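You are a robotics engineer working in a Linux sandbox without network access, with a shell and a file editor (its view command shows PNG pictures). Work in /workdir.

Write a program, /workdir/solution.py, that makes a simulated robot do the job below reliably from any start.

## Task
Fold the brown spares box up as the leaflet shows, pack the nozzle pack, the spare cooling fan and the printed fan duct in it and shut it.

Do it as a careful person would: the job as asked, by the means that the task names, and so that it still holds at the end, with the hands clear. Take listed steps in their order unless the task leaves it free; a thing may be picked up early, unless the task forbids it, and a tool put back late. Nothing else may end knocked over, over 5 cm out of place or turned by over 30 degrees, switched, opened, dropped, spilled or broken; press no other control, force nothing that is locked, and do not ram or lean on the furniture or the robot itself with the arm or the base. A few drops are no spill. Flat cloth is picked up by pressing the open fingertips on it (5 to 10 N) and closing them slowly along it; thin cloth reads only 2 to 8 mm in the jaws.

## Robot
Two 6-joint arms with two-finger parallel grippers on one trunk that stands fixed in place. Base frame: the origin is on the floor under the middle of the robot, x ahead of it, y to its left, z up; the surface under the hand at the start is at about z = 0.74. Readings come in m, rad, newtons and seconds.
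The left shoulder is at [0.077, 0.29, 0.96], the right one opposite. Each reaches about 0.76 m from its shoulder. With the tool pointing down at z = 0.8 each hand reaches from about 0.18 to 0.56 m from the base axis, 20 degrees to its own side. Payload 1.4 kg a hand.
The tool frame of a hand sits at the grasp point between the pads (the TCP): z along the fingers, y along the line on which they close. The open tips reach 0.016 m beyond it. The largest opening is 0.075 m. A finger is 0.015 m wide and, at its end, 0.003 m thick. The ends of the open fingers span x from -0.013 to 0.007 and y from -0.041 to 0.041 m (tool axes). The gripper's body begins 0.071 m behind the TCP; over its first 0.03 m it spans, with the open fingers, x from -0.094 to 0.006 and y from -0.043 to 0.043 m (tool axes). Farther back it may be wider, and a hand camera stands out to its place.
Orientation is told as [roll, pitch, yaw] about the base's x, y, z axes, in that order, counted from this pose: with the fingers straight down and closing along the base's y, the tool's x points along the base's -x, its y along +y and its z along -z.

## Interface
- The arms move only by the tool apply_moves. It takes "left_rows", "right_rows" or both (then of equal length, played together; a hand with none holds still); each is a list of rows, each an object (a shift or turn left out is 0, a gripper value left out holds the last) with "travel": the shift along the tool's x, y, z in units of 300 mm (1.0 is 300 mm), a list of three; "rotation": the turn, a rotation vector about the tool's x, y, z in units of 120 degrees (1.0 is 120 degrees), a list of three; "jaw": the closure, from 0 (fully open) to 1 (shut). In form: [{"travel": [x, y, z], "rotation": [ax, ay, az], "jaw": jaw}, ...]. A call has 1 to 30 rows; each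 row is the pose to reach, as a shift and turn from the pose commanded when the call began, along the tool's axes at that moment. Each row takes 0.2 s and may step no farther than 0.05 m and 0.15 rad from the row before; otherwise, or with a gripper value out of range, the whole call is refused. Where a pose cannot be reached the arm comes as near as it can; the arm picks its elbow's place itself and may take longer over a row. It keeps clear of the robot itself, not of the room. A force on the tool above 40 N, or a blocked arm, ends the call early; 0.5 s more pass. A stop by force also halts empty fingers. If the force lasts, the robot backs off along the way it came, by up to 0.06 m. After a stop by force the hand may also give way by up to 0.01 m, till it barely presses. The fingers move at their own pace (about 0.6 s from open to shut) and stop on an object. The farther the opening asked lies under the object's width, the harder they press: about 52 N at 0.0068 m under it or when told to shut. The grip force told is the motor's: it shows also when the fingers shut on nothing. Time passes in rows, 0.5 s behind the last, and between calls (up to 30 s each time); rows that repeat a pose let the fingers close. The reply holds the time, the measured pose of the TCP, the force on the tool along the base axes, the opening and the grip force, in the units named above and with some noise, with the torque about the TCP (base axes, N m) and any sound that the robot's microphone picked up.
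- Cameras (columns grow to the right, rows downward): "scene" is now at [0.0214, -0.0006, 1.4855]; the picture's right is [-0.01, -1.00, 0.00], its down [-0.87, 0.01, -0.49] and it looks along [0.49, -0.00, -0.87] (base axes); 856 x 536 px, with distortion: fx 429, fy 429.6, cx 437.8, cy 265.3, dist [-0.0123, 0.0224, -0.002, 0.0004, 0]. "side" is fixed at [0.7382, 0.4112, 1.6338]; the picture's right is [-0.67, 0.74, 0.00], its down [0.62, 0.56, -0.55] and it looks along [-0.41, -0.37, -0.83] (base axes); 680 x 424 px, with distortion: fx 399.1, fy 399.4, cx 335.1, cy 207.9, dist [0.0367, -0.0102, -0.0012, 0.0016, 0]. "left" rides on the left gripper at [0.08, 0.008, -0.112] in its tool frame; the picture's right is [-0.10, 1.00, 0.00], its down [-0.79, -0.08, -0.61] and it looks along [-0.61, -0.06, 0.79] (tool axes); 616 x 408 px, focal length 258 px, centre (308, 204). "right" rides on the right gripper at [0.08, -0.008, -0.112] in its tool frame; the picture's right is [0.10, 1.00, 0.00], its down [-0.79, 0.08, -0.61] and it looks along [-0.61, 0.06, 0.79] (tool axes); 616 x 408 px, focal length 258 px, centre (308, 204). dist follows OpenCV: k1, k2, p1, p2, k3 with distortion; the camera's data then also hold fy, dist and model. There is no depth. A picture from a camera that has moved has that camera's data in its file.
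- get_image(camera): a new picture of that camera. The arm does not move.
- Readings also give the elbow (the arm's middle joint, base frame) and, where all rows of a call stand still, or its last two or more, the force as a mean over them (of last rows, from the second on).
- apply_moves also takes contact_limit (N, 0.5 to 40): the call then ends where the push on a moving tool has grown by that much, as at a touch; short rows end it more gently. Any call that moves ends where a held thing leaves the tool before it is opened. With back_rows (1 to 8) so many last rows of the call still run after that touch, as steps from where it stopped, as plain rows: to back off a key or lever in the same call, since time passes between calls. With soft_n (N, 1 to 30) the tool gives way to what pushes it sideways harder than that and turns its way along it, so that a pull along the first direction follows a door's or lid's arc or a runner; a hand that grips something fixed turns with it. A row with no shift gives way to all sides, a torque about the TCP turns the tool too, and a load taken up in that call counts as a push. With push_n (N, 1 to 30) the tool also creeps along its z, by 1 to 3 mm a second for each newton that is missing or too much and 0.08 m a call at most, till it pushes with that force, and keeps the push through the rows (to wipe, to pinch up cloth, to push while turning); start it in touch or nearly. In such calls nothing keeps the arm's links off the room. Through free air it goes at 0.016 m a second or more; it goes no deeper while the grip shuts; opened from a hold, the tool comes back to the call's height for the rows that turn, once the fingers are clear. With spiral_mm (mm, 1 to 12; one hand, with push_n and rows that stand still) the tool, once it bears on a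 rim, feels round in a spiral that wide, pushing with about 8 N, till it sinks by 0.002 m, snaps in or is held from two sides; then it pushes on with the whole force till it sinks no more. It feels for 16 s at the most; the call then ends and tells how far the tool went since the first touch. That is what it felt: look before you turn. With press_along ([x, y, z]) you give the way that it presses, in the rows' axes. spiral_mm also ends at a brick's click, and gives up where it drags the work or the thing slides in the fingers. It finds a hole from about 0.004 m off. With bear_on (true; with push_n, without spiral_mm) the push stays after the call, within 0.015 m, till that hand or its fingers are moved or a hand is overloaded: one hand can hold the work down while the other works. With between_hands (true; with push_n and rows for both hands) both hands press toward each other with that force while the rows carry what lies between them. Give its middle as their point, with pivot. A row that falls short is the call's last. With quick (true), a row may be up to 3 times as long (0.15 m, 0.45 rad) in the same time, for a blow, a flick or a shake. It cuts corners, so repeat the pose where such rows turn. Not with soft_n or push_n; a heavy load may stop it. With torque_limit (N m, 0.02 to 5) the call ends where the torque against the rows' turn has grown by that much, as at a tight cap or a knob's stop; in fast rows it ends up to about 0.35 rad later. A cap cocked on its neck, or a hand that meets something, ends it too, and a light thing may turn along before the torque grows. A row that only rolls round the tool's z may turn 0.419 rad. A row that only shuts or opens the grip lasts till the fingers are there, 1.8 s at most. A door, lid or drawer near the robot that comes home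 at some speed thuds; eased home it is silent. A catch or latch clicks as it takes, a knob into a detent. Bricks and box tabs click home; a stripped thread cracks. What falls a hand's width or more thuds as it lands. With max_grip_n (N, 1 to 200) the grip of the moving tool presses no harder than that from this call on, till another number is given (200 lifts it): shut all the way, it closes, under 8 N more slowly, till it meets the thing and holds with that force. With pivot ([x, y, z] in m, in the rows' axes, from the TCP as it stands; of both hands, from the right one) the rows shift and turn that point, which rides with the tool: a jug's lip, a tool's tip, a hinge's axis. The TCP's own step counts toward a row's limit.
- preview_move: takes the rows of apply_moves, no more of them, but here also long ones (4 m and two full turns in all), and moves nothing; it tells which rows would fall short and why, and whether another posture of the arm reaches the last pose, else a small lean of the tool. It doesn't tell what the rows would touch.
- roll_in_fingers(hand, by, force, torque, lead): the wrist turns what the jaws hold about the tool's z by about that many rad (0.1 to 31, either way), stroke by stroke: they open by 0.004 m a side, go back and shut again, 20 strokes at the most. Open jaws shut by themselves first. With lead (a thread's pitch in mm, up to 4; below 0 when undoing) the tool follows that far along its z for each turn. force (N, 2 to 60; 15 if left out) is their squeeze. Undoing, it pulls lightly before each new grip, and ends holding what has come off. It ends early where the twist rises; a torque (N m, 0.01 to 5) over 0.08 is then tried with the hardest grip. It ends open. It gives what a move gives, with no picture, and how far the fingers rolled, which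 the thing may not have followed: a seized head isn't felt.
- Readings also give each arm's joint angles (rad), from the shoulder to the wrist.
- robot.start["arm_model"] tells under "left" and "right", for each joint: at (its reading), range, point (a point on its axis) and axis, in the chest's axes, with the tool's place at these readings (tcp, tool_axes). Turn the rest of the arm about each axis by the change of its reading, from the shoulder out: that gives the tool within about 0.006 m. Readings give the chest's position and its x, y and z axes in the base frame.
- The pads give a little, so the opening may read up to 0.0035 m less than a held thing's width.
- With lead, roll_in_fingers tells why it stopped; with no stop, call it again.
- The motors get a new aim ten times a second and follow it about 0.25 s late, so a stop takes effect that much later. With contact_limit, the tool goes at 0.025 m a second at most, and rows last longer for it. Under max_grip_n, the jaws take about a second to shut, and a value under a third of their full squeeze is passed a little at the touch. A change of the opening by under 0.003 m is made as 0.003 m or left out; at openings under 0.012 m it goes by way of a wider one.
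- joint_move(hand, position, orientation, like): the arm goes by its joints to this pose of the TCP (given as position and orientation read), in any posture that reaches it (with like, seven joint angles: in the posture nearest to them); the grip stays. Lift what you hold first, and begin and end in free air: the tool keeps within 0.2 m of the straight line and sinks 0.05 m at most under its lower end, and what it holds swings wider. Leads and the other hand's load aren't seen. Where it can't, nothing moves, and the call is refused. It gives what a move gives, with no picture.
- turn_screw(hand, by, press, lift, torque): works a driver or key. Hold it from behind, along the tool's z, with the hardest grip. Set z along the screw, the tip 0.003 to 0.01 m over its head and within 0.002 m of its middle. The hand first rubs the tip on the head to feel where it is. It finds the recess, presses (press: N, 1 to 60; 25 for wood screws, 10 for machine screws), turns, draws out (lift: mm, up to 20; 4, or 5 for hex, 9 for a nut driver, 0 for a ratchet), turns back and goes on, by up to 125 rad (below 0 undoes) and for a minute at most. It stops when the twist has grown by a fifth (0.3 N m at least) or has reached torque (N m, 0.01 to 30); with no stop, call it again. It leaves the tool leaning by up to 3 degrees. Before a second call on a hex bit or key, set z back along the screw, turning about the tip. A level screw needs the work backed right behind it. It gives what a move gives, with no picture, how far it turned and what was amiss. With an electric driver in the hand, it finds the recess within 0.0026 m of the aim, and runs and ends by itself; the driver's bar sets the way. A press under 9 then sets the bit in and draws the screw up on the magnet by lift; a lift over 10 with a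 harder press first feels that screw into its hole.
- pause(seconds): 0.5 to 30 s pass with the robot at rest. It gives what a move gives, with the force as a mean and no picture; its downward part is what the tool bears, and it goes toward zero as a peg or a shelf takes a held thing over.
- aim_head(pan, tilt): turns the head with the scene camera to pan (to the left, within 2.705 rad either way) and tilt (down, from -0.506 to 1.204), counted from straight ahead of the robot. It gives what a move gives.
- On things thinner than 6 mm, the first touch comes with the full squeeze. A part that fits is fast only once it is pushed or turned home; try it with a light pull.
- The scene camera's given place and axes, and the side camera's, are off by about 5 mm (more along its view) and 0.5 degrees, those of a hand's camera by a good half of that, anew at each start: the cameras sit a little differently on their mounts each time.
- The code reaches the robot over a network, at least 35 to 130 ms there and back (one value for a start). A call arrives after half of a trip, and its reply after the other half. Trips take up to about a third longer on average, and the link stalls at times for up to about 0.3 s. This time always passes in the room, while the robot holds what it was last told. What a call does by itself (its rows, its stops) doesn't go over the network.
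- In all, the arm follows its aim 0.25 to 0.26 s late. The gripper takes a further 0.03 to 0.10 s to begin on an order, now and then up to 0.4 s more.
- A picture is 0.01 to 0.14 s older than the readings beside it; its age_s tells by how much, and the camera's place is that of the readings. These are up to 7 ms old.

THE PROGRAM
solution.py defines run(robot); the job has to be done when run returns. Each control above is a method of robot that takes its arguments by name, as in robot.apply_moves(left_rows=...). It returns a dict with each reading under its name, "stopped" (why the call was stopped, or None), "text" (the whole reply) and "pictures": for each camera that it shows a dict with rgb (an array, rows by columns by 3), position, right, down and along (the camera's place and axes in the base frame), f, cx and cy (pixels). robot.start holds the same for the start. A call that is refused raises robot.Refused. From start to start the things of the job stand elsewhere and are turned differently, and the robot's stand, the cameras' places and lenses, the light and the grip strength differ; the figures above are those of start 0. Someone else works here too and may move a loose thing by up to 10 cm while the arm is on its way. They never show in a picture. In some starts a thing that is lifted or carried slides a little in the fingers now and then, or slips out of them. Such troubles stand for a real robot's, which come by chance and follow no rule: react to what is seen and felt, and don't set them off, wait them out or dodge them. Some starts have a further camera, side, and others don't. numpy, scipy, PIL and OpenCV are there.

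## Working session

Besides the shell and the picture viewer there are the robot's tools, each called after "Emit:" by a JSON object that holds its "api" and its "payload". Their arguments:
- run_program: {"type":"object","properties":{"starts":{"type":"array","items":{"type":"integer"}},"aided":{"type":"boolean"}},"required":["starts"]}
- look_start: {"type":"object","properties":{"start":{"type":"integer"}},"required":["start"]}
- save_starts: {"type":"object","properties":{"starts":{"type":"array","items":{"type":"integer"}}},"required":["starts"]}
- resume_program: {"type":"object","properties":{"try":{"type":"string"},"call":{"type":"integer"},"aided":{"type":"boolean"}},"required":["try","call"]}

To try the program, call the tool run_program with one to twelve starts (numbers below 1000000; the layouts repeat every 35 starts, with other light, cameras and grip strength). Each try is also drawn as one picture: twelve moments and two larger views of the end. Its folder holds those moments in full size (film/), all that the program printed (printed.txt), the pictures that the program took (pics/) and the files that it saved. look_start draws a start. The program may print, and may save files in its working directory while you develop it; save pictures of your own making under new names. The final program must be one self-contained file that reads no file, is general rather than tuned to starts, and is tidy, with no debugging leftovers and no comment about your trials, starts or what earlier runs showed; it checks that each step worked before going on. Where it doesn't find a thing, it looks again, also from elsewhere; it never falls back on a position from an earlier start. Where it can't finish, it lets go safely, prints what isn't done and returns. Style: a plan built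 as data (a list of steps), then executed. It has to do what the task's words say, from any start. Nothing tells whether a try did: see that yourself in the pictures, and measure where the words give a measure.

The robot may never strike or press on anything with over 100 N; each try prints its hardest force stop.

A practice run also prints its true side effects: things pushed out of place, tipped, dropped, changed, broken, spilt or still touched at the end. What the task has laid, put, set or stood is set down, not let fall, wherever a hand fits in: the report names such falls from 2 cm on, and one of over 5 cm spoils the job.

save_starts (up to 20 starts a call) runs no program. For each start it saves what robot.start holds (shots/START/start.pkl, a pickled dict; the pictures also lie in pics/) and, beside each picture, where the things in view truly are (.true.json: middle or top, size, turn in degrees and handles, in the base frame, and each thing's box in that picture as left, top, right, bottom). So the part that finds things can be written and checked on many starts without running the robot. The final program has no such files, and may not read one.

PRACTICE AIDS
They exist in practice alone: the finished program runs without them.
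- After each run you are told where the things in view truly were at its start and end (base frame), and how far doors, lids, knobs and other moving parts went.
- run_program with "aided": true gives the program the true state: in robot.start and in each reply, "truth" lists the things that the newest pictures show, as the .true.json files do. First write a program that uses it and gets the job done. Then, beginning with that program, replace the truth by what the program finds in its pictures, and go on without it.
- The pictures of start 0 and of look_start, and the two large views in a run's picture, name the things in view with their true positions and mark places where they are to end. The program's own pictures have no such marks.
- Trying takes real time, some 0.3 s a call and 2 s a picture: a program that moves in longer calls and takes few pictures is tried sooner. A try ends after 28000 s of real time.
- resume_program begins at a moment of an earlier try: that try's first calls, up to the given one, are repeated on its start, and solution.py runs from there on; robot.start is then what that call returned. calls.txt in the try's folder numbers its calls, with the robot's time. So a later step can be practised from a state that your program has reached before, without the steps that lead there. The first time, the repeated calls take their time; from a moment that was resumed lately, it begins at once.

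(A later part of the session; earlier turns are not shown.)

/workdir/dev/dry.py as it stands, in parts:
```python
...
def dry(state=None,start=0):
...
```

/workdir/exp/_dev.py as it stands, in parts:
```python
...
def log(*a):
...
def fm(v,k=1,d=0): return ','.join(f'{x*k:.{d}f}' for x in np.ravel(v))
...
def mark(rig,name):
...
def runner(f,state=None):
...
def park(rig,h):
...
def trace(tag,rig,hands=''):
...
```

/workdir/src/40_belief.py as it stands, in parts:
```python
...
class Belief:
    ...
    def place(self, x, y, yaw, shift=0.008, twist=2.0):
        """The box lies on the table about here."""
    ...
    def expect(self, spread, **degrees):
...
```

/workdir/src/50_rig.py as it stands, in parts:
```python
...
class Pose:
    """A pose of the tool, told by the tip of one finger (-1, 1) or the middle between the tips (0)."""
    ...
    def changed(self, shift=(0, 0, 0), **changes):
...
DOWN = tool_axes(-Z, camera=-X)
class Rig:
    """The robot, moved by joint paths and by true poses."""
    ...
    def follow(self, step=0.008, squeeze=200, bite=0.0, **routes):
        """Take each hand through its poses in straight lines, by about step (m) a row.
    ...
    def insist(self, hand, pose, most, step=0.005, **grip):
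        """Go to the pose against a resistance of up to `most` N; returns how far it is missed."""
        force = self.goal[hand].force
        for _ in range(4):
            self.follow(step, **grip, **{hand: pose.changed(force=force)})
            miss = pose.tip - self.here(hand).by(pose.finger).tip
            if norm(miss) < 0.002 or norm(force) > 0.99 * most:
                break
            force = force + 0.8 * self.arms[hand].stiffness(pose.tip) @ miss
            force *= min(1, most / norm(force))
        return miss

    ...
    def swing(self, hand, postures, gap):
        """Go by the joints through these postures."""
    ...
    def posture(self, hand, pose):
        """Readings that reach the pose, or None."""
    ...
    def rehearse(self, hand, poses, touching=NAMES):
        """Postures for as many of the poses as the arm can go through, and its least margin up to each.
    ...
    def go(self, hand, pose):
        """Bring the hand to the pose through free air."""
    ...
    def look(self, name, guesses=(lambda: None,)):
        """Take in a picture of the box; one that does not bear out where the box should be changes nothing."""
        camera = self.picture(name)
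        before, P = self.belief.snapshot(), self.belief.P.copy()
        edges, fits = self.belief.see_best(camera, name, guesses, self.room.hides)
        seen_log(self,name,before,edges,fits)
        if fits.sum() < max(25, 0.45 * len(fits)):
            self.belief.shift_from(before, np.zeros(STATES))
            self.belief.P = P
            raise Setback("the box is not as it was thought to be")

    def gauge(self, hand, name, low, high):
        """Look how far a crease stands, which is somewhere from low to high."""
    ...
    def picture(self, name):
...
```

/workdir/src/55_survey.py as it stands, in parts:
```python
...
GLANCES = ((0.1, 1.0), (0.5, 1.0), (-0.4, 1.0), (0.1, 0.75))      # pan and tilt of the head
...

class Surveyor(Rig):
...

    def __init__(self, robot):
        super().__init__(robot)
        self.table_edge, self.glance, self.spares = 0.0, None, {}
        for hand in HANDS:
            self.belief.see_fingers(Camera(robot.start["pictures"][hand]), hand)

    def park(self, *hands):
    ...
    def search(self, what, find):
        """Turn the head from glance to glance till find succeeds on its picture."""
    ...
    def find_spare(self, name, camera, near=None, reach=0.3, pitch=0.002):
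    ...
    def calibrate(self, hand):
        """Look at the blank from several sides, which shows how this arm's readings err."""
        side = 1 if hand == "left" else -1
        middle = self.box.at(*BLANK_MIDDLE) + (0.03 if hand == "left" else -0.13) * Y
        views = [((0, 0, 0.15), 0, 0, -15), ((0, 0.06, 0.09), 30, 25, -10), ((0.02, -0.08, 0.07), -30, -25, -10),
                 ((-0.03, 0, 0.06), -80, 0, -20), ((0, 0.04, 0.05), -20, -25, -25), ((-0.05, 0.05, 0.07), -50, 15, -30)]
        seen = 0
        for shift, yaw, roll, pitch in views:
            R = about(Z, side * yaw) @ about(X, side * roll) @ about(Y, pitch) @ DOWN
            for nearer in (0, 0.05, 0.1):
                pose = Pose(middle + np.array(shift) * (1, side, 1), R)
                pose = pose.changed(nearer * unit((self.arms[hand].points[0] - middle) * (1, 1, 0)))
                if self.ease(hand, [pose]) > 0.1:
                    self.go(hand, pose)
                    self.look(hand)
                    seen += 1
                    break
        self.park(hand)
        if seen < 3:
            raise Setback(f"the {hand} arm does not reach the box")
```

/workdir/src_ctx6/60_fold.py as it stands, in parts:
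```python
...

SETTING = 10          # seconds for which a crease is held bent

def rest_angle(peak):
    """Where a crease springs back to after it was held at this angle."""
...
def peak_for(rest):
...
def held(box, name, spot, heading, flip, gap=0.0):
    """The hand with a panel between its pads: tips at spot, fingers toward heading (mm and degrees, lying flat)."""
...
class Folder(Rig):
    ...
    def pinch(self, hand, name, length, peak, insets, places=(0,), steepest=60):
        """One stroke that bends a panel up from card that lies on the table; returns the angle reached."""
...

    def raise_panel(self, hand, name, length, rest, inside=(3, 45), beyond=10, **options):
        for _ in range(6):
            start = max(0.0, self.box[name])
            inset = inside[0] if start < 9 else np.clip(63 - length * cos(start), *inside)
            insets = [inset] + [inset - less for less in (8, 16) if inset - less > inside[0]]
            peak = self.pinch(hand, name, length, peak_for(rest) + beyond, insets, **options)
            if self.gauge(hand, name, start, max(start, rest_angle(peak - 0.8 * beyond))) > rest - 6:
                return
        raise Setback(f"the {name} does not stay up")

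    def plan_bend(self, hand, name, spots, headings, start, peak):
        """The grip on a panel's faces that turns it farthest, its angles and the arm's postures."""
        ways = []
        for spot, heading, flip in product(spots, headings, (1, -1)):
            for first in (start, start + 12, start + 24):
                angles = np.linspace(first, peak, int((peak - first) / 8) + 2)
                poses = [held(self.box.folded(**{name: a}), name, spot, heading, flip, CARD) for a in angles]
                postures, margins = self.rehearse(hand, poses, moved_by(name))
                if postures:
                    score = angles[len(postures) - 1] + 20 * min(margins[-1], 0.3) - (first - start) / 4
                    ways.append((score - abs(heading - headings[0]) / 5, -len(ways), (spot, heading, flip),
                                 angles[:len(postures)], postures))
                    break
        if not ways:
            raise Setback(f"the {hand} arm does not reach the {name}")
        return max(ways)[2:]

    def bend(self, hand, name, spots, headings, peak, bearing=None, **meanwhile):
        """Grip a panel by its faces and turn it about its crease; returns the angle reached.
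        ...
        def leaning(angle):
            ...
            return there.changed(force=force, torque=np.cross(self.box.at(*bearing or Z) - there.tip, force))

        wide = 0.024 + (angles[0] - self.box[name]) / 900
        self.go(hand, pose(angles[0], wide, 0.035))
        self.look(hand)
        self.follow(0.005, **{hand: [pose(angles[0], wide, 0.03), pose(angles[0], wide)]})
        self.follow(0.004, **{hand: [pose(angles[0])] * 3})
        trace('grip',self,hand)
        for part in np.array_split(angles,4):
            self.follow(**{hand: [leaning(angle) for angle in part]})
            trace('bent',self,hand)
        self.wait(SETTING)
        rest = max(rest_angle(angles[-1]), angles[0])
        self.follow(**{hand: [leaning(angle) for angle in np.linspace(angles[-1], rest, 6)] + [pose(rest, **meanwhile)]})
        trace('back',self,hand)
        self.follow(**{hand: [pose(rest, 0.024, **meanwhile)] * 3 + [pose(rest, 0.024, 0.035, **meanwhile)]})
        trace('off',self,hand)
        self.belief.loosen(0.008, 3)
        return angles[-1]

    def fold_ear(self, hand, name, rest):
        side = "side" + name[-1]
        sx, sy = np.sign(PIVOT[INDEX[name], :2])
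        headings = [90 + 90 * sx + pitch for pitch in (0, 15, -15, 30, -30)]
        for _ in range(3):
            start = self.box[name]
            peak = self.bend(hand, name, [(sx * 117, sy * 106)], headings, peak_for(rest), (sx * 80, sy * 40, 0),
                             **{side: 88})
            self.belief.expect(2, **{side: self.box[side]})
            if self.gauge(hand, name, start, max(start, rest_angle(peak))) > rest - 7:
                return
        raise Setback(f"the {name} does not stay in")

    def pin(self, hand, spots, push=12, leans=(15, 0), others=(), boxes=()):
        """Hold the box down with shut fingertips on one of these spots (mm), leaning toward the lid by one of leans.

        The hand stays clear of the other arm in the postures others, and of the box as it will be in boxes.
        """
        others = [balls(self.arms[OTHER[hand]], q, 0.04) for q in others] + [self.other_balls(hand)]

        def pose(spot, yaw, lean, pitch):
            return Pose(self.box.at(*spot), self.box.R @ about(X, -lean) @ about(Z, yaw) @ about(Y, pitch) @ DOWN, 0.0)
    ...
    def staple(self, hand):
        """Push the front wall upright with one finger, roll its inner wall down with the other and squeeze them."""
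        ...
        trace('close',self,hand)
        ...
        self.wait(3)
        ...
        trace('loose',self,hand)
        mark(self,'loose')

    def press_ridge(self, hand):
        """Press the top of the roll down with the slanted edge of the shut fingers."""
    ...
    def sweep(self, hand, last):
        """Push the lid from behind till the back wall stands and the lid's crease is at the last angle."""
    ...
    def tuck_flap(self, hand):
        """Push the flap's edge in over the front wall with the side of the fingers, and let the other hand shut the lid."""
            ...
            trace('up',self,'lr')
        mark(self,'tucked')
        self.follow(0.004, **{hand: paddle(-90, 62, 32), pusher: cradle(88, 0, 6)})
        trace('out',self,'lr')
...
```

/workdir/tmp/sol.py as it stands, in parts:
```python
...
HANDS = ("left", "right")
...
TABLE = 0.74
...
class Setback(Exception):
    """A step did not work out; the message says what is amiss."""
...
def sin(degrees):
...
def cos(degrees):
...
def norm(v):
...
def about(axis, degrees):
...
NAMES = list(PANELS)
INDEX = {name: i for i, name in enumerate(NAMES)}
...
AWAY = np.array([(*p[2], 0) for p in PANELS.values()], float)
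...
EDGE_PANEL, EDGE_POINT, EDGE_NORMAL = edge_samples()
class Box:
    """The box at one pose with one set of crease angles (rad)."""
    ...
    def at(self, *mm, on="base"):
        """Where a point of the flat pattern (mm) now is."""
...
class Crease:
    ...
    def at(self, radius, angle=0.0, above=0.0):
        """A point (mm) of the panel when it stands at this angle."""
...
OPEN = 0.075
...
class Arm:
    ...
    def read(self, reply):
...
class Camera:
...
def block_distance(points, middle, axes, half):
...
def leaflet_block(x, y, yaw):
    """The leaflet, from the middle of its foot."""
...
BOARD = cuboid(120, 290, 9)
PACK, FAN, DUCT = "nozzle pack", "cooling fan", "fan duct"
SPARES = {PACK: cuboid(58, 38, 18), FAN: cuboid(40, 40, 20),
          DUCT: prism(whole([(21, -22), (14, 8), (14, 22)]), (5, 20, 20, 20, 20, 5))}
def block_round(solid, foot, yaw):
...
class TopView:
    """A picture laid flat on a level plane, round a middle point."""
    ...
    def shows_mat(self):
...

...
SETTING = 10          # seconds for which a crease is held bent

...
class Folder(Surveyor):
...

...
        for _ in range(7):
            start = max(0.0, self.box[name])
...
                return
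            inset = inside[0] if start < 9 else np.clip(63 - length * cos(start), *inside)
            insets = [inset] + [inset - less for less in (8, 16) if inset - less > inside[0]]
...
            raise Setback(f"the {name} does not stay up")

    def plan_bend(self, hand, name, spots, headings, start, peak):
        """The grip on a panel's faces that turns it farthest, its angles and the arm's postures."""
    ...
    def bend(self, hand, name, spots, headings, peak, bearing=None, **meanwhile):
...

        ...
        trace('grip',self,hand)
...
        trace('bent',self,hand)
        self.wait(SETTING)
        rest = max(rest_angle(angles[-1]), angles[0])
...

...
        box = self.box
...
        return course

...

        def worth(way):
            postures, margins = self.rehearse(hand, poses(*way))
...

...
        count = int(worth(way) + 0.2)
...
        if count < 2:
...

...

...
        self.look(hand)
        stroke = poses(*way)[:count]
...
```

```bash
cd /workdir && for d in $(ls -d runs/* | tail -2); do echo $d; cat $d/log.txt; tail -3 $d/printed.txt; done
```

```text
runs/059_start19
  box 0.75 538,64,740 40
  room 0.088 0.730,0.104,-1.320 board 0.78 524,-254,740 108 edge 0.358
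    look 6 s 293/356  
  spare nozzle pack 0.64 613,-221,749 120
  spare cooling fan 0.80 444,-270,749 16
  spare fan duct 0.92 530,-246,749 288
== mark survey call 9 t=7
    look 11 l 193/196 11,0,4 
    look 13 l 106/107 5,-0,-1 
    look 15 l 133/139 -4,3,-1 
    look 17 l 214/246 3,2,-1 
    look 19 l 209/270 -1,-2,1 
    look 21 l 192/268 -1,1,-2 
== mark cal call 22 t=40
  drag (0, 0) 5 4 498,170,740
    look 24 l 118/142 4,-0,1 
 26 dragged l:16,106,2 e -23,1,1 dR 2,4,0 F -8,8,11 g75/0 | box 23,34,-0 y-2 t0 
 30 insisted 4.0,3.0,-10.9 l:36,106,2 e -3,2,2 dR 1,1,-1 F -1,-3,12 g75/0 | box 41,33,-0 y-3 t0 
  box 0.86 550,116,740 36.0
    look 34 s 294/357  
 34 off l:11,437,238 e 0,-3,-1 dR 0,0,-0 F 7,0,2 g75/0 | box -4,1,1 y-1 t0 
  drag (0, 0) 5 4 498,170,740
    look 36 l 107/138 1,-1,0 
 38 dragged l:-21,60,3 e -12,-12,1 dR -2,1,1 F -1,-4,9 g75/0 | box -4,3,-0 y-1 t0 
 42 insisted 0.9,3.9,-10.1 l:-13,67,2 e -3,-5,3 dR -1,0,-1 F -3,-4,12 g75/0 | box 3,10,-0 y-1 t0 
  box 0.84 550,128,740 36.0
    look 46 s 297/358  
 46 off l:-4,428,237 e -1,-2,-1 dR 0,-0,-0 F 1,-1,-1 g75/0 | box -4,1,1 y0 t0 
  drag (0, 0) 5 4 498,170,740
    look 48 l 116/141 0,-0,1 
 50 dragged l:-23,53,4 e -6,-10,2 dR -1,0,0 F -3,0,9 g75/0 | box -4,1,-0 y-1 t0 
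 54 insisted 0.1,3.3,-10.4 l:-21,55,3 e -3,-8,3 dR -1,-0,-0 F -4,-4,13 g75/0 | box -3,3,-0 y-1 t0 
  box 0.84 550,132,740 36.0
    look 58 s 299/358  
 58 off l:-9,426,236 e -3,-1,-2 dR 0,0,-0 F -2,-0,-1 g75/0 | box -5,0,1 y-1 t0 
  drag (-90, 0) 5 4 498,170,740
    look 60 l 126/174 2,-1,2 
 62 dragged l:-15,28,7 e 4,-31,6 dR -6,-1,-1 F 2,-7,8 g75/0 | box -8,4,-0 y-2 t0 
 66 insisted -1.5,3.7,-11.3 l:-19,54,5 e 1,-6,5 dR -1,-0,0 F -2,-3,13 g75/0 | box -13,26,-0 y-2 t0 
  box 0.85 526,148,740 32.0
    look 70 s 296/356  
 70 off l:-10,401,237 e -1,-1,-1 dR 0,-0,-0 F 6,-0,2 g75/0 | box -4,0,1 y-0 t0 
  drag (-90, 0) 5 4 498,170,740
    look 72 l 125/174 0,-0,-0 
 74 dragged l:-6,27,4 e 5,-6,3 dR -1,-1,0 F 5,-8,6 g75/0 | box -5,-2,-1 y-1 t0 
 78 insisted -1.3,0.7,-10.6 l:-8,25,4 e 3,-8,5 dR -1,-1,-1 F 4,-5,13 g75/0 | box -5,-2,-1 y-1 t0 
  box 0.87 526,148,740 32.0
    look 82 s 296/356  
 82 off l:-13,401,239 e -0,-1,0 dR 0,-0,-0 F 2,-1,0 g75/0 | box -4,-0,1 y-0 t0 
  drag (-90, 0) 5 4 498,170,740
    look 84 l 131/173 -0,-0,1 
 86 dragged l:-7,28,5 e 4,-6,3 dR -1,-1,0 F 2,-2,10 g75/0 | box -6,-1,-0 y-1 t0 
 90 insisted -1.0,0.8,-11.0 l:-7,28,4 e 4,-7,5 dR -2,-1,-0 F 3,-7,15 g75/0 | box -6,-1,-0 y-1 t0 
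  box 0.86 526,146,740 32.0
    look 94 s 299/356  
 94 off l:-18,400,236 e -2,-3,-2 dR 0,0,-0 F -1,-1,-1 g75/0 | box -5,0,1 y-1 t0 
  drag (-90, 0) 5 4 498,170,740
    look 96 l 132/174 -0,-1,1 
 98 dragged l:-7,29,5 e 4,-6,3 dR -2,-0,1 F -1,3,8 g75/0 | box -5,-1,-0 y-1 t0 
102 insisted -0.6,1.5,-11.5 l:-8,28,5 e 3,-7,5 dR -2,-1,-0 F -3,0,14 g75/0 | box -5,-1,-0 y-1 t0 
  box 0.86 526,144,740 32.0
    look 106 s 298/356  
106 off l:-17,401,236 e -0,-2,-2 dR 0,-0,0 F 4,0,1 g75/0 | box -5,-0,1 y-0 t0 
EXC Setback('the blank does not slide into place') lay_blank:1282 < main:1824
106 end l:-17,401,236 e -0,-2,-2 dR 0,-0,0 F 4,0,1 g75/0 | r:-522,-420,237 e -4,-4,-1 dR 0,1,0 F 0,0,-2 g75/0 | box -5,-0,1 y-0 t0 
runs/059_start34
  box 0.92 382,288,740 -164
  room 0.113 0.622,0.300,9.240 board 0.79 444,-98,740 93 edge 0.250
    look 6 s 327/356  
  spare nozzle pack 0.64 541,-86,749 80
  spare cooling fan 0.80 365,-98,749 84
  spare fan duct 0.87 453,-93,749 272
== mark survey call 9 t=6
    look 11 l 188/191 -6,-5,2 
    look 13 l 100/110 -2,2,2 
    look 15 l 161/174 1,-0,1 
    look 17 l 190/213 2,-1,1 
    look 19 l 220/252 0,2,1 
    look 21 l 209/258 -1,-2,-0 
== mark cal call 22 t=36
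  drag (60, 0) 18 17 390,220,740
    look 24 l 163/207 1,0,-1 
 27 dragged l:35,74,4 e 21,7,2 dR 2,-4,-2 F 1,1,8 g75/0 | box -13,36,-0 y16 t0 
 30 insisted 3.0,3.2,-11.2 l:24,70,2 e 10,3,3 dR 1,-2,-2 F 5,2,13 g75/0 | box -24,32,-0 y17 t0 
  box 0.74 474,176,740 32.0
    look 34 s 142/354  
 34 off l:40,348,240 e 3,-3,1 dR 0,-0,-1 F 4,-0,1 g75/0 | box 2,108,1 y-183 t0 
  drag (-90, 0) 5 4 390,220,740
    look 36 l 52/167 -1,-1,-1 
EXC Setback('the box is not as it was thought to be') look:1108 < drag_blank:1260 < lay_blank:1281 < main:1824
 36 end l:3,51,50 e 3,1,-1 dR -1,0,0 F 3,-3,-0 g75/0 | r:-532,-421,238 e 2,-0,-0 dR 0,0,1 F 0,-1,-1 g75/0 | box 2,108,1 y-183 t0 
```

```bash
cd /workdir && python3 - <<'E'
p='src/55_survey.py'; s=open(p).read()
s=s[:s.index('    def blank_course')].rstrip()+'\n\n\n'
s=s.replace('''    def refind_box(self, twist=32):
        self.search("box", partial(self.find_box, yaws=self.box.yaw + np.arange(-twist, twist + 1, 4)))

''','').replace('"""Finds the things on the table and lays the blank where both arms reach it."""','"""Finds the things on the table."""')
s=s.replace("self.box.at(*1000 * BLANK_MIDDLE) + side * 0.06 * Y - (hand == \"right\") * 0.06 * Y","self.box.at(*BLANK_MIDDLE) + (0.03 if hand == \"left\" else -0.13) * Y")
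s=s.replace("BLANK_MIDDLE = np.array([0, 0.05, 0])","BLANK_MIDDLE = (0, 50, 0)")
open(p,'w').write(s)
p='src/50_rig.py'; s=open(p).read()
s=s.replace("0.35 * len(fits)","0.45 * len(fits)")
open(p,'w').write(s)
p='src/60_fold.py'; s=open(p).read()
a=s.index('    def raise_panel'); b=s.index('    def plan_bend')
s=s[:a]+'''    def raise_panel(self, hand, name, length, rest, enough, inside=(3, 45), beyond=10, **options):
        """Pinch a panel up till it stays at an angle of enough or more, aiming at rest."""
        for _ in range(7):
            start = max(0.0, self.box[name])
            if start >= enough:
                return
            inset = inside[0] if start < 9 else np.clip(63 - length * cos(start), *inside)
            insets = [inset] + [inset - less for less in (8, 16) if inset - less > inside[0]]
            peak = peak_for(rest) + beyond if rest < 92 or start > 50 else 105
            peak = self.pinch(hand, name, length, peak, insets, **options)
            self.gauge(hand, name, min(start, 60), max(start, rest_angle(peak - 0.8 * beyond)))
        if self.box[name] < enough:
            raise Setback(f"the {name} does not stay up")

'''+s[b:]
s=s.replace('''        for _ in range(3):
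            start = self.box[name]
            peak = self.bend(''','''        for _ in range(4):
            start = self.box[name]
            if start > rest - 10:
                return
            peak = self.bend(''').replace('''            if self.gauge(hand, name, start, max(start, rest_angle(peak))) > rest - 7:
                return
''','''            self.gauge(hand, name, start, max(start, rest_angle(peak)))
''')
s=s.replace("        mark(self,'loose')\n","").replace("        mark(self,'tucked')\n","")
s=s.replace('''        for part in np.array_split(angles,4):
            self.follow(**{hand: [leaning(angle) for angle in part]})
            trace('bent',self,hand)
''','''        self.follow(**{hand: [leaning(angle) for angle in angles]})
        trace('bent',self,hand)
''').replace("        trace('back',self,hand)\n","")
s=s.replace('''    def pin(self, hand''','''    def box_course(self):
        """The box on its way to where it is handiest, clear of board and leaflet."""
        box = self.box
        middle = box.at(*BLANK_MIDDLE)
        rim = (np.einsum("nij,nj->ni", box.turns[EDGE_PANEL], EDGE_POINT) + box.shifts[EDGE_PANEL] - middle)[::4] @ box.R
        xs, ys = self.table_edge + np.arange(0.1, 0.3, 0.01), np.arange(0.08, 0.42, 0.01)
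        grid, course = np.array(list(product(xs, ys, [middle[2]]))), []
        handy = np.array([max(HANDY[0], self.table_edge + 0.135), HANDY[1] + 0.05, middle[2]])
        for yaw in np.linspace(box.yaw, HANDY[2], int(abs(box.yaw - HANDY[2]) / 10) + 2)[1:]:
            R = about(Z, yaw)
            room = [block_distance(grid[:, None] + rim @ R.T, *self.room.blocks[name]) for name in ("board", "leaflet")]
            cost = norm((grid - handy) * (2, 1, 0)) + 30 * np.maximum(0.025 - np.min(room, (0, 2)), 0)
            course.append(Box(grid[cost.argmin()] - R @ BLANK_MIDDLE / 1000, R, box.angles))
        return course

    def slide_box(self, hand, course):
        """Grip a raised side and take the box along as much of the course as the arm can."""
        def poses(name, along, pitch, flip):
            sx = AWAY[INDEX[name], 0]
            return [held(box, name, (sx * 119, along), 90 + 90 * sx + pitch, flip) for box in [self.box] + course]

        def worth(way):
            postures, margins = self.rehearse(hand, poses(*way))
            return len(postures) + min(margins[-1], 0.4) - abs(way[2]) / 300 - abs(way[1]) / 600 if postures else 0

        sides = [name for name in ("sideL", "sideR") if self.box[name] > 25]
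        way = max(product(sides, (0, 25, -25), (0, 20, -20), (1, -1)), key=worth)
        count = int(worth(way) + 0.2)
        log('  slide',way,count,len(course),fm(course[-1].p,1e3))
        if count < 2:
            raise Setback(f"the {hand} arm cannot move the box")

        def opened(pose, back):
            return pose.changed(-back * pose.R[:, 2], gap=0.03)

        self.go(hand, opened(poses(*way)[0], 0.04))
        self.look(hand)
        stroke = poses(*way)[:count]
        self.follow(0.005, **{hand: [opened(stroke[0], 0.03), opened(stroke[0], 0)]})
        self.follow(0.004, **{hand: [stroke[0]] * 3})
        self.follow(0.006, **{hand: [pose.changed(force=-Z) for pose in stroke[1:]]})
        trace('slid',self,hand)
        self.follow(**{hand: [opened(stroke[-1], 0)] * 3 + [opened(stroke[-1], 0.04)]})
        self.belief.place(*course[count - 2].p[:2], course[count - 2].yaw, 0.008, 4)
        self.look(hand)
        trace('off',self,hand)

    def lay_box(self, hand, near=0.02, square=5):
        """Move the box unless it lies within near (m) and square (degrees) of where it is handiest."""
        for _ in range(6):
            course = self.box_course()
            if abs(self.box.yaw - HANDY[2]) < square and norm(course[-1].p - self.box.p) < near:
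                return
            self.slide_box(hand, course)
        raise Setback("the box does not slide into place")

    def pin(self, hand''')
s=s.replace('''SETTING = 10  ''','''HANDY = (0.38, 0.14, 0)   # x, y and yaw at which both arms reach the box best
SETTING = 10  ''')
open(p,'w').write(s)
E
cat > src/70_pack.py <<'E'
# ---------------------------------------------------------------- packing

# Place on the box's floor (mm), and the yaws in the box that suit each spare.
BERTHS = {FAN: ((29, 32), (0, 90, 180, 270)), DUCT: ((-29, 32), (0, 90, 180, 270)), PACK: ((0, -15), (0, 180))}
HOLD = 12             # newtons with which a spare is gripped


class Packer(Folder):
    """Puts the spares in the box."""

    @staticmethod
    def grip_on(name, foot, yaw, across, pitch, spare_room=0.0):
        """The fingertips at a spare's foot, closing along its width (across 0, 180) or its length."""
        width = np.ptp(SPARES[name], axis=0)[0 if across % 180 else 1]
        R = about(Z, yaw + across) @ about(Y, pitch) @ DOWN
        return Pose(foot + 0.006 * sin(abs(pitch)) * Z, R, min(width + spare_room, OPEN))

    def plan_packing(self, hand, name):
        """The easiest way to grip a spare (side and pitch) and to set it down (yaw and pitch)."""
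        def ease(pose, touching):
            return min(self.ease(hand, [pose.changed(0.08 * Z), pose.changed(0.004 * Z)], touching), 0.3)

        (berth, yaws), pitches = BERTHS[name], (0, -15, -30, -45)
        sides = (0, 180) if name == DUCT else (0, 90, 180, 270)
        picks = {(across, pitch): ease(self.grip_on(name, *self.spares[name], across, pitch, 0.024), NAMES)
                 for across, pitch in product(sides, pitches)}
        ways = []
        for (across, pitch), yaw, less in product([way for way in picks if picks[way]], yaws, (0, 12)):
            pose = self.grip_on(name, self.box.at(*berth, 1.4), self.box.yaw + yaw, across, pitch + less, 0.008)
            worth = min(picks[across, pitch], ease(pose, ()))
            if worth:
                ways.append((worth + pitch / 400 - less / 60, (across, pitch), (yaw, pitch + less)))
        if not ways:
            raise Setback(f"the {hand} arm finds no way to pack the {name}")
        log('  packing',name,max(ways))
        return max(ways)[1:]

    def take_spare(self, hand, name):
        """Grip a spare and lift it; returns how it is gripped and how it is to be set down."""
        for _ in range(4):
            self.room.blocks.pop(name, None)
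            grip, setting = self.plan_packing(hand, name)
            foot, yaw = self.spares[name]
            self.go(hand, self.grip_on(name, foot, yaw, *grip, 0.04).changed(0.07 * Z))
            if not self.find_spare(name, self.picture(hand), foot, 0.14, 0.001):
                raise Setback(f"the {name} is not where it was")
            self.room.blocks.pop(name)
            period = {PACK: 180, FAN: 90, DUCT: 360}[name]
            found, turned = self.spares[name][0], (self.spares[name][1] - yaw + period / 2) % period - period / 2
            if norm(found - foot) < 0.02 and abs(turned) < 20:
                break
        else:
            raise Setback(f"the {name} does not stay in one place")
        pose = self.grip_on(name, found, yaw + turned, *grip, 0.024)
        width = self.grip_on(name, found, yaw, *grip).gap
        self.follow(0.005, **{hand: [pose.changed(0.04 * Z), pose.changed(0.006 * Z), pose.changed(-0.002 * Z)]})
        trace('down',self,hand)
        pose = pose.changed(gap=width - 0.008)
        self.follow(0.003, HOLD, 0.02, **{hand: [pose.changed(-0.001 * Z)] * 4})
        trace('shut',self,hand)
        self.follow(0.006, HOLD, 0.02, **{hand: pose.changed(0.085 * Z)})
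        trace('lifted',self,hand)
        if self.arms[hand].gap < width - 0.008:
            raise Setback(f"the {name} is not in the fingers")
        return grip[0], setting

    def pack(self, hand, name):
        across, (yaw, pitch) = self.take_spare(hand, name)
        berth = BERTHS[name][0]

        def pose(height, spare_room):
            return self.grip_on(name, self.box.at(*berth, 1.4 + height), self.box.yaw + yaw, across, pitch, spare_room)

        self.go(hand, pose(90, 0).changed(gap=0.0))
        self.look(hand)
        self.follow(0.005, HOLD, 0.02, **{hand: [pose(height, -0.008) for height in (80, 25, 6, -2)]})
        trace('set',self,hand)
        loose = pose(0, 0).changed(gap=self.arms[hand].gap + 0.009)
        self.follow(0.002, **{hand: [loose] * 3})
        self.follow(0.005, **{hand: loose.changed(-0.035 * loose.R[:, 2])})
        self.follow(**{hand: pose(90, 0.03)})
        self.look(hand)
        self.room.blocks[name] = block_round(SPARES[name], self.box.at(*berth, 1.4), self.box.yaw + yaw)
        trace('off',self,hand)


E
cat > src/90_plan.py <<'E'
# ---------------------------------------------------------------- the job

class Job(Packer):

    def raise_side(self, hand, name):
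        self.raise_panel(hand, name, 49.2, 89, 83, places=(0, 20, -20))

    def raise_first_side(self):
        for name, hand in product(("sideL", "sideR"), HANDS):
            try:
                return self.raise_panel(hand, name, 49.2, 89, 60, places=(0, 25, -25))
            except Setback as e:
                log('   ',e)
        raise Setback("neither side comes up")

    def crease_inner_wall(self):
        self.raise_panel("left", "inner", 46.8, 52, 45, (3, 41), 0, places=(0, -15, 15, -30, 30))

    def curl_inner_wall(self):
        for _ in range(4):
            if self.box["inner"] > 85:
                return
            self.pinch("left", "inner", 46.8, 170, [53], range(-20, 21, 5), 30)
            self.gauge("left", "inner", 50, 93)
        raise Setback("the inner wall does not curl")

    def raise_front_wall(self):
        for _ in range(6):
            start = self.box["front"]
            if start > 47:
                return
            inset = np.interp(start, (0, 26, 33), (12, 16, 22))
            peak = self.pinch("left", "front", 56, 89, [inset], (-20, -25, -15, -30), 50)
            self.gauge("left", "front", start, rest_angle(peak))
        raise Setback("the front wall does not stay up")

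    def lock_roll(self):
        self.pin("left", [(0, 100, 1.4), (0, 150, 1.4), (-40, 150, 1.4)], 10)
        self.staple("right")
        self.press_ridge("left")
        self.park("right")
        self.look("left")

    def shut_lid(self):
        self.sweep("left", 66)
        self.tuck_flap("right")
        self.belief.expect(3, back=90, lid=90, flap=90)
        self.park()
        self.look("scene")


PLAN = [
    ("find the things", Job.survey),
    ("gauge the left arm", Job.calibrate, "left"),
    ("raise one side", Job.raise_first_side),
    ("lay the box ready", Job.lay_box, "left"),
    ("raise the near side", Job.raise_side, "left", "sideL"),
    ("raise the far side", Job.raise_side, "left", "sideR"),
    ("crease the inner wall", Job.crease_inner_wall),
    *[("fold an ear in", Job.fold_ear, "left", ear, 92) for ear in ("fearL", "fearR", "bearR", "bearL")],
    ("curl the inner wall", Job.curl_inner_wall),
    ("raise the front wall", Job.raise_front_wall),
    ("lay the box ready", Job.lay_box, "left"),
    ("clear the way", Job.park, "left"),
    ("gauge the right arm", Job.calibrate, "right"),
    ("roll the front wall over till its tabs click", Job.lock_roll),
    ("crease the flap", Job.raise_panel, "left", "flap", 39.8, 55, 49),
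    *[("fold a wing in", partial(Job.raise_panel, places=(0, 10, -10)), "left", wing, 40.5, 96, 90)
      for wing in ("wingL", "wingR")],
    ("lift the lid", Job.lift_lid, "left"),
    ("stand the back wall up", Job.stand_lid, "left"),
    ("clear the way", Job.park, "left"),
    *[("pack the " + name, Job.pack, "right", name) for name in BERTHS],
    ("shut the lid", Job.shut_lid),
]


E
sed -i 's/^TOP=Folder/TOP=Job/' exp/_dev.py
cat >> exp/_dev.py <<'E'
def steps(rig,first=0,last=99):
    for k,(label,act,*args) in list(enumerate(PLAN))[first:last+1]:
        log(f'-- {k} {label}'); act(rig,*args); mark(rig,str(k))
E
cat > exp/e8.py <<'E'
run=runner(lambda rig:steps(rig))
E
./build.sh exp/e8.py
cat > tmp/g1.py <<'E'
import sys; sys.path.insert(0,'dev')
from dry import *
import io,contextlib
def _gauge(s,hand,name,low,high): s.belief.expect(1,**{name:high}); return high
Rig.gauge=_gauge
def fake_spare(s,name,*a): s.room.blocks[name]=block_round(SPARES[name],*s.spares[name]); return True
Surveyor.find_spare=fake_spare; Rig.picture=lambda s,n:None
def setup(x,y,yaw):
    rig=dry(start=0); rig.belief.place(x,y,yaw); rig.table_edge=x-.135
    rig.room.blocks.update(leaflet=leaflet_block(x+.2,.2,0),board=block_round(BOARD,np.array([.5,-.2,TABLE]),0)); rig.park(); return rig
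if __name__=='__main__':
  for x,y,yaw in eval(sys.argv[1]):
    rig=setup(x,y,yaw); o=f'{x} {y} {yaw}:'; t=time.time(); buf=io.StringIO()
    for k,(label,act,*args) in enumerate(PLAN):
        if k<4 or act in (Job.lay_box,Job.pack): continue
        try:
            with contextlib.redirect_stdout(buf): act(rig,*args)
        except Setback as e:
            o+=f' [{k} {str(e)[4:]}]'
            rig.belief.expect(1,**{4:dict(sideL=88),5:dict(sideR=88),6:dict(inner=52),7:dict(fearL=90),8:dict(fearR=90),9:dict(bearR=90),10:dict(bearL=90),11:dict(inner=93),12:dict(front=53),16:dict(front=90,top=90,inner=90),17:dict(flap=55),18:dict(wingL=95),19:dict(wingR=95),20:dict(back=31),21:dict(back=47,lid=20)}.get(k,{}))
            for h in HANDS:
                q=rig.posture(h,Pose((0.3,.48*(1 if h=='left' else -1),.98),DOWN)); rig.swing(h,[q],.075)
    L=buf.getvalue().splitlines()
    o+=f" pinches {sum('pinch' in l for l in L)} bends {sum('bend' in l for l in L)} "+' '.join(l.split()[0]+'='+l.split()[-1][:4] for l in L if l.split()[0] in ('pin','staple','press','back','sweep'))
    print(o,f'{time.time()-t:.0f}s',flush=True)
E
(python3 tmp/g1.py "product((.38,.43,.49),(.08,.16,.24),(0,))" > tmp/g1a.txt 2>&1 &) ; sleep 2; python3 tmp/g1.py "product((.49,),(.1,.2),(-20,-10,12))" > tmp/g1b.txt 2>&1; sleep 100; cat tmp/g1a.txt tmp/g1b.txt
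```

```text
0.38 0.08 0: pinches 19 bends 4 pin=0.6 staple=0.46 press=0.6 back=0.60 pin=0.45 sweep=0.50 pin=0.34 sweep=0.58 pin=0.24 21s
0.38 0.16 0: pinches 19 bends 4 pin=0.6 staple=0.72 press=0.6 back=0.63 pin=0.49 sweep=0.54 pin=0.34 sweep=0.28 pin=0.24 25s
0.38 0.24 0: [26 right arm does not reach] pinches 19 bends 4 pin=0.6 staple=0.43 press=0.6 back=0.65 pin=0.42 sweep=0.18 pin=0.34 sweep=0.34 pin=0.24 35s
0.43 0.08 0: [8 fearR does not stay in] pinches 19 bends 7 pin=0.6 staple=0.63 press=0.6 back=0.60 pin=0.50 sweep=0.47 pin=0.34 sweep=0.57 pin=0.24 37s
0.43 0.16 0: pinches 19 bends 4 pin=0.6 staple=0.65 press=0.6 back=0.63 pin=0.48 sweep=0.54 pin=0.34 sweep=0.25 pin=0.24 29s
0.43 0.24 0: [26 right arm does not reach] pinches 19 bends 4 pin=0.6 staple=0.33 press=0.6 back=0.63 pin=0.42 sweep=0.18 pin=0.34 sweep=0.37 pin=0.24 44s
0.49 0.08 0: [5 left arm does not reach the sideR] [6 left arm does not reach the inner] [8 left arm does not reach the fearR] [11 left arm does not reach the inner] [19 left arm does not reach the wingR] [26 right arm does not reach] pinches 12 bends 3 pin=0.6 staple=0.75 press=0.38 back=0.60 pin=0.48 sweep=0.38 pin=0.34 sweep=0.49 pin=0.24 41s
0.49 0.16 0: [5 left arm does not reach the sideR] [8 left arm does not reach the fearR] [9 left arm does not reach] [19 left arm does not reach the wingR] [26 right arm does not reach] pinches 16 bends 3 pin=0.6 staple=0.54 press=0.54 back=0.63 pin=0.47 sweep=0.55 pin=0.34 sweep=0.55 pin=0.24 69s
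0.49 0.24 0: [5 left arm does not reach the sideR] [8 left arm does not reach] [9 left arm does not reach] [19 left arm does not reach the wingR] [21 left arm does not reach] [26 right arm does not reach] pinches 15 bends 4 pin=0.6 staple=0.36 press=0.6 back=0.63 pin=0.24 sweep=0.0 pin=0.24 sweep=0.36 pin=0.02 43s
0.49 0.1 -20: [5 left arm does not reach the sideR] [8 left arm does not reach the fearR] [12 left arm does not reach] [16 left arm does not reach] [19 left arm does not reach the wingR] [21 left arm does not reach] [26 left arm does not reach] pinches 19 bends 4 pin=0.6 staple=0.56 press=0.28 back=0.60 pin=0.48 sweep=0.0 pin=0.34 sweep=0.0 pin=0.24 51s
0.49 0.1 -10: [5 left arm does not reach the sideR] [8 left arm does not reach the fearR] [9 left arm does not reach] [12 left arm does not reach] [19 left arm does not reach the wingR] pinches 15 bends 3 pin=0.6 staple=0.65 press=0.40 back=0.63 pin=0.48 sweep=0.42 pin=0.34 sweep=0.55 pin=0.24 55s
0.49 0.1 12: [6 left arm does not reach the inner] [8 left arm does not reach the fearR] [9 left arm does not reach] [11 left arm does not reach] pinches 17 bends 3 pin=0.6 staple=0.74 press=0.47 back=0.60 pin=0.5 sweep=0.62 pin=0.24 sweep=0.29 pin=0.02 38s
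0.49 0.2 -20: [5 left arm does not reach the sideR] [8 left arm does not reach] [9 left arm does not reach the bearR] [19 left arm does not reach the wingR] [20 left arm does not reach] [21 left arm does not reach] [26 left arm does not reach] pinches 16 bends 3 pin=0.57 staple=0.32 press=0.52 back=0.41 pin=0.36 sweep=0.0 pin=0.34 sweep=0.0 pin=0.24 39s
0.49 0.2 -10: [5 left arm does not reach the sideR] [16 right arm finds no free way] [19 left arm does not reach the wingR] [21 left arm does not reach] [26 left arm does not reach] pinches 16 bends 4 pin=0.6 staple=0.22 press=0.55 back=0.60 pin=0.36 sweep=0.0 pin=0.34 sweep=0.0 pin=0.24 70s
0.49 0.2 12: [8 fearR does not stay in] [26 right arm does not reach] pinches 20 bends 7 pin=0.6 staple=0.47 press=0.59 back=0.60 pin=0.42 sweep=0.28 pin=0.24 sweep=0.41 pin=0.02 48s
```

```bash
cd /workdir && grep -E "pin|sweep|tuck" runs/056_start0/log.txt runs/058_start0/log.txt | cut -c1-200; cat runs/058_start0/log.txt | cut -c1-220; python3 - <<'E'
import sys; sys.path.insert(0,'dev')
from dry import *
o=[]
for s in range(35):
    rig=dry(start=s); c=Camera(rig.robot.start['pictures']['scene'])
    v=TopView(c,np.array([.35,.15,TABLE]),(.2,.25),.001,rig.room.hides)
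    m=v.shows_mat(); e=np.percentile(v.points[m][:,0],1); i=np.searchsorted(v.points[:,0,0],e)
    L=np.median(v.light[i-50:i+5],1); k=np.argmax(L[2:]-L[:-2])+1
    o.append(50-k)
print(o)
E
```

```text
runs/056_start0/log.txt:  sweep (-1, -30) 0.5180432400579758
runs/056_start0/log.txt:  pin ((0, -63.5, 52.4), 0, -45, 0) 0.24480625922999183
runs/056_start0/log.txt:338 pinned r:1,-65,52 e 1,-2,-1 dR 0,-0,0 F 2,4,10 g0/36 | box 3,1,1 y-0 t0 top=88 front=89 inner=91 lid=20 flap=61 sideL=89 wingL=93 sideR=89 wingR=103 back=48 bearL=91
runs/056_start0/log.txt:  tuck 64,60,91
runs/056_start0/log.txt:== mark tucked call 373 t=1083
runs/058_start0/log.txt:  tuck 63,61,91
runs/058_start0/log.txt:== mark tucked call 371 t=1088
    look 352 right 195/320 0.6,0.9,0.4 sideL=93/89 fearL=85/90 front=96/89
  tuck 63,61,91
358 flap -0.3,2.2,-1.1 l:1,31,71 e 1,0,2 dR -0,-1,0 F -0,2,4 g56/1 | r:0,-76,65 e 0,-4,-3 dR -1,0,-0 F -3,-4,-1 g0/36 | box 2,-0,-0 y-0 t0 flap=80 top=88 back=90 lid=65 front=89 inner=91 bearL=91 fearL=90 wingL=93 sideL=
363 flap -0.5,2.6,0.0 l:2,30,72 e 2,-1,3 dR -0,-1,0 F 1,3,3 g56/0 | r:1,-61,61 e 1,0,-3 dR 0,-0,-0 F 4,1,-1 g0/36 | box 2,-0,-0 y-0 t0 flap=102
364 down l:2,30,69 e 2,2,6 dR -1,-1,0 F -1,3,6 g56/2 | r:1,-57,53 e 1,3,0 dR 1,-0,0 F 3,1,-1 g0/36 | box 2,-0,-0 y-0 t0 flap=108 lid=68
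365 up l:2,29,71 e 2,1,8 dR -1,-1,0 F -2,4,8 g56/2 | r:-0,-61,57 e -0,-1,-6 dR 0,0,-0 F -0,-1,-2 g0/36 | box 3,-2,-0 y-0 t0 flap=106 lid=66
366 down l:2,29,69 e 2,1,9 dR -1,-1,0 F -2,4,10 g56/4 | r:0,-59,52 e 0,-1,-1 dR 0,0,-0 F 6,6,-3 g0/36 | box 3,-2,-0 y-0 t0 flap=108 lid=68
367 up l:2,28,70 e 2,0,10 dR -1,-1,-0 F -2,3,9 g56/2 | r:-0,-61,56 e -0,-3,-7 dR -0,1,-0 F 7,6,-5 g0/36 | box 3,-3,-0 y-1 t0 lid=67
368 down l:3,28,68 e 3,1,9 dR -1,-1,-0 F -2,4,10 g56/3 | r:-0,-59,48 e -0,-3,-5 dR -1,0,-0 F 1,-1,-1 g0/36 | box 3,-3,-0 y-1 t0 lid=71
369 up l:2,29,65 e 2,2,6 dR -1,-1,0 F -1,4,7 g56/1 | r:-2,-61,58 e -2,-5,-5 dR -1,1,-0 F -0,-2,-2 g0/36 | box 3,-3,-0 y-1 t0 flap=106 back=89 lid=74
370 down l:4,29,60 e 4,2,1 dR 1,-1,1 F 1,3,6 g56/0 | r:-4,-63,47 e -4,-8,-6 dR -1,1,0 F 2,-1,-2 g0/36 | box 3,-3,-0 y-1 t0 flap=98 back=87 lid=85
371 up l:3,29,59 e 3,2,0 dR 1,-0,1 F 1,1,6 g56/1 | r:-5,-64,57 e -5,-9,-6 dR -2,2,-0 F -3,-5,-2 g0/37 | box 3,-3,-0 y-1 t0 flap=92
== mark tucked call 371 t=1088
372 out l:0,30,51 e 0,4,-1 dR 1,0,1 F 0,1,7 g56/2 | r:-2,-90,61 e -2,0,-1 dR 0,0,1 F 2,2,-0 g0/36 | box -0,-3,-0 y-0 t0 lid=95 flap=84
373 home l:0,29,51 e 0,3,1 dR 1,0,1 F -2,1,13 g57/3 | r:-2,-90,61 e -2,-0,-1 dR 0,0,1 F 3,2,0 g0/36 | box -0,-3,-0 y-0 t0 
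375 off l:-0,100,63 e 0,-0,-0 dR 0,-0,0 F -0,-1,-1 g56/0 | r:-2,-90,61 e -2,-0,-1 dR 0,0,1 F 1,2,-0 g0/36 | box -0,-3,1 y-1 t0 
376 end box -0,-3,1 y-1 t0 
377 end box -0,-3,1 y-1 t0 
378 end box -0,-3,1 y-1 t0 
    look 381 scene 352/458  fearL=85/90 back=91/88 lid=86/95
[np.int64(18), np.int64(21), np.int64(19), np.int64(17), np.int64(18), np.int64(20), np.int64(19), np.int64(17), np.int64(21), np.int64(19), np.int64(18), np.int64(20), np.int64(19), np.int64(22), np.int64(18), np.int64(18), np.int64(20), np.int64(19), np.int64(17), np.int64(21), np.int64(22), np.int64(19), np.int64(18), np.int64(18), np.int64(18), np.int64(20), np.int64(18), np.int64(17), np.int64(19), np.int64(18), np.int64(18), np.int64(32), np.int64(17), np.int64(19), np.int64(20)]
```

```bash
cd /workdir && (python3 tmp/g1.py "product((.46,),(.12,.18,.24),(0,))" > tmp/g1a.txt 2>&1;  python3 tmp/g1.py "product((.46,),(.12,.18),(8,))" >> tmp/g1a.txt 2>&1 ) & sleep 3; cd /workdir; python3 tmp/g1.py "[(.46,.24,8),(.46,.12,16),(.46,.18,16),(.46,.24,16),(.46,.3,5)]" > tmp/g1b.txt 2>&1; wait; cat tmp/g1a.txt tmp/g1b.txt
```

```text
0.46 0.12 0: [6 left arm does not reach] [8 fearR does not stay in] pinches 20 bends 7 pin=0.6 staple=0.71 press=0.6 back=0.62 pin=0.52 sweep=0.25 pin=0.34 sweep=0.38 pin=0.24 56s
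0.46 0.18 0: [26 right arm does not reach] pinches 20 bends 5 pin=0.6 staple=0.54 press=0.6 back=0.63 pin=0.45 sweep=0.51 pin=0.34 sweep=0.55 pin=0.24 32s
0.46 0.24 0: [26 right arm does not reach] pinches 20 bends 4 pin=0.6 staple=0.23 press=0.6 back=0.63 pin=0.42 sweep=0.16 pin=0.34 sweep=0.37 pin=0.24 52s
0.46 0.12 8: [8 fearR does not stay in] [12 left arm does not reach] [26 right arm does not reach] pinches 18 bends 7 pin=0.6 staple=0.75 press=0.6 back=0.60 pin=0.48 sweep=0.53 pin=0.34 sweep=0.58 pin=0.24 51s
0.46 0.18 8: [5 left arm does not reach] [8 left arm does not reach] [26 right arm does not reach] pinches 19 bends 5 pin=0.6 staple=0.59 press=0.6 back=0.63 pin=0.48 sweep=0.26 pin=0.34 sweep=0.38 pin=0.24 50s
0.46 0.24 8: [26 right arm does not reach] pinches 19 bends 4 pin=0.6 staple=0.34 press=0.6 back=0.63 pin=0.42 sweep=0.49 pin=0.24 sweep=0.55 pin=0.02 49s
0.46 0.12 16: [8 fearR does not stay in] [12 left arm does not reach] pinches 18 bends 7 pin=0.6 staple=0.77 press=0.6 back=0.60 pin=0.5 sweep=0.32 pin=0.24 sweep=0.38 pin=0.02 43s
0.46 0.18 16: [5 left arm does not reach] [8 fearR does not stay in] [26 right arm does not reach] pinches 19 bends 7 pin=0.6 staple=0.62 press=0.6 back=0.60 pin=0.5 sweep=0.51 pin=0.24 sweep=0.58 pin=0.02 49s
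0.46 0.24 16: [26 right arm does not reach] pinches 19 bends 4 pin=0.6 staple=0.40 press=0.6 back=0.63 pin=0.42 sweep=0.54 pin=0.24 sweep=0.36 pin=0.02 37s
0.46 0.3 5: [20 right hand finds no place to hold the box down] [21 right hand finds no place to hold the box down] [26 right hand finds no place to hold the box down] pinches 20 bends 4 pin=0.6 staple=0.35 press=0.6 back=0.63 pin=-1 sweep=0.0 pin=-1 sweep=0.24 pin=-1 57s
```

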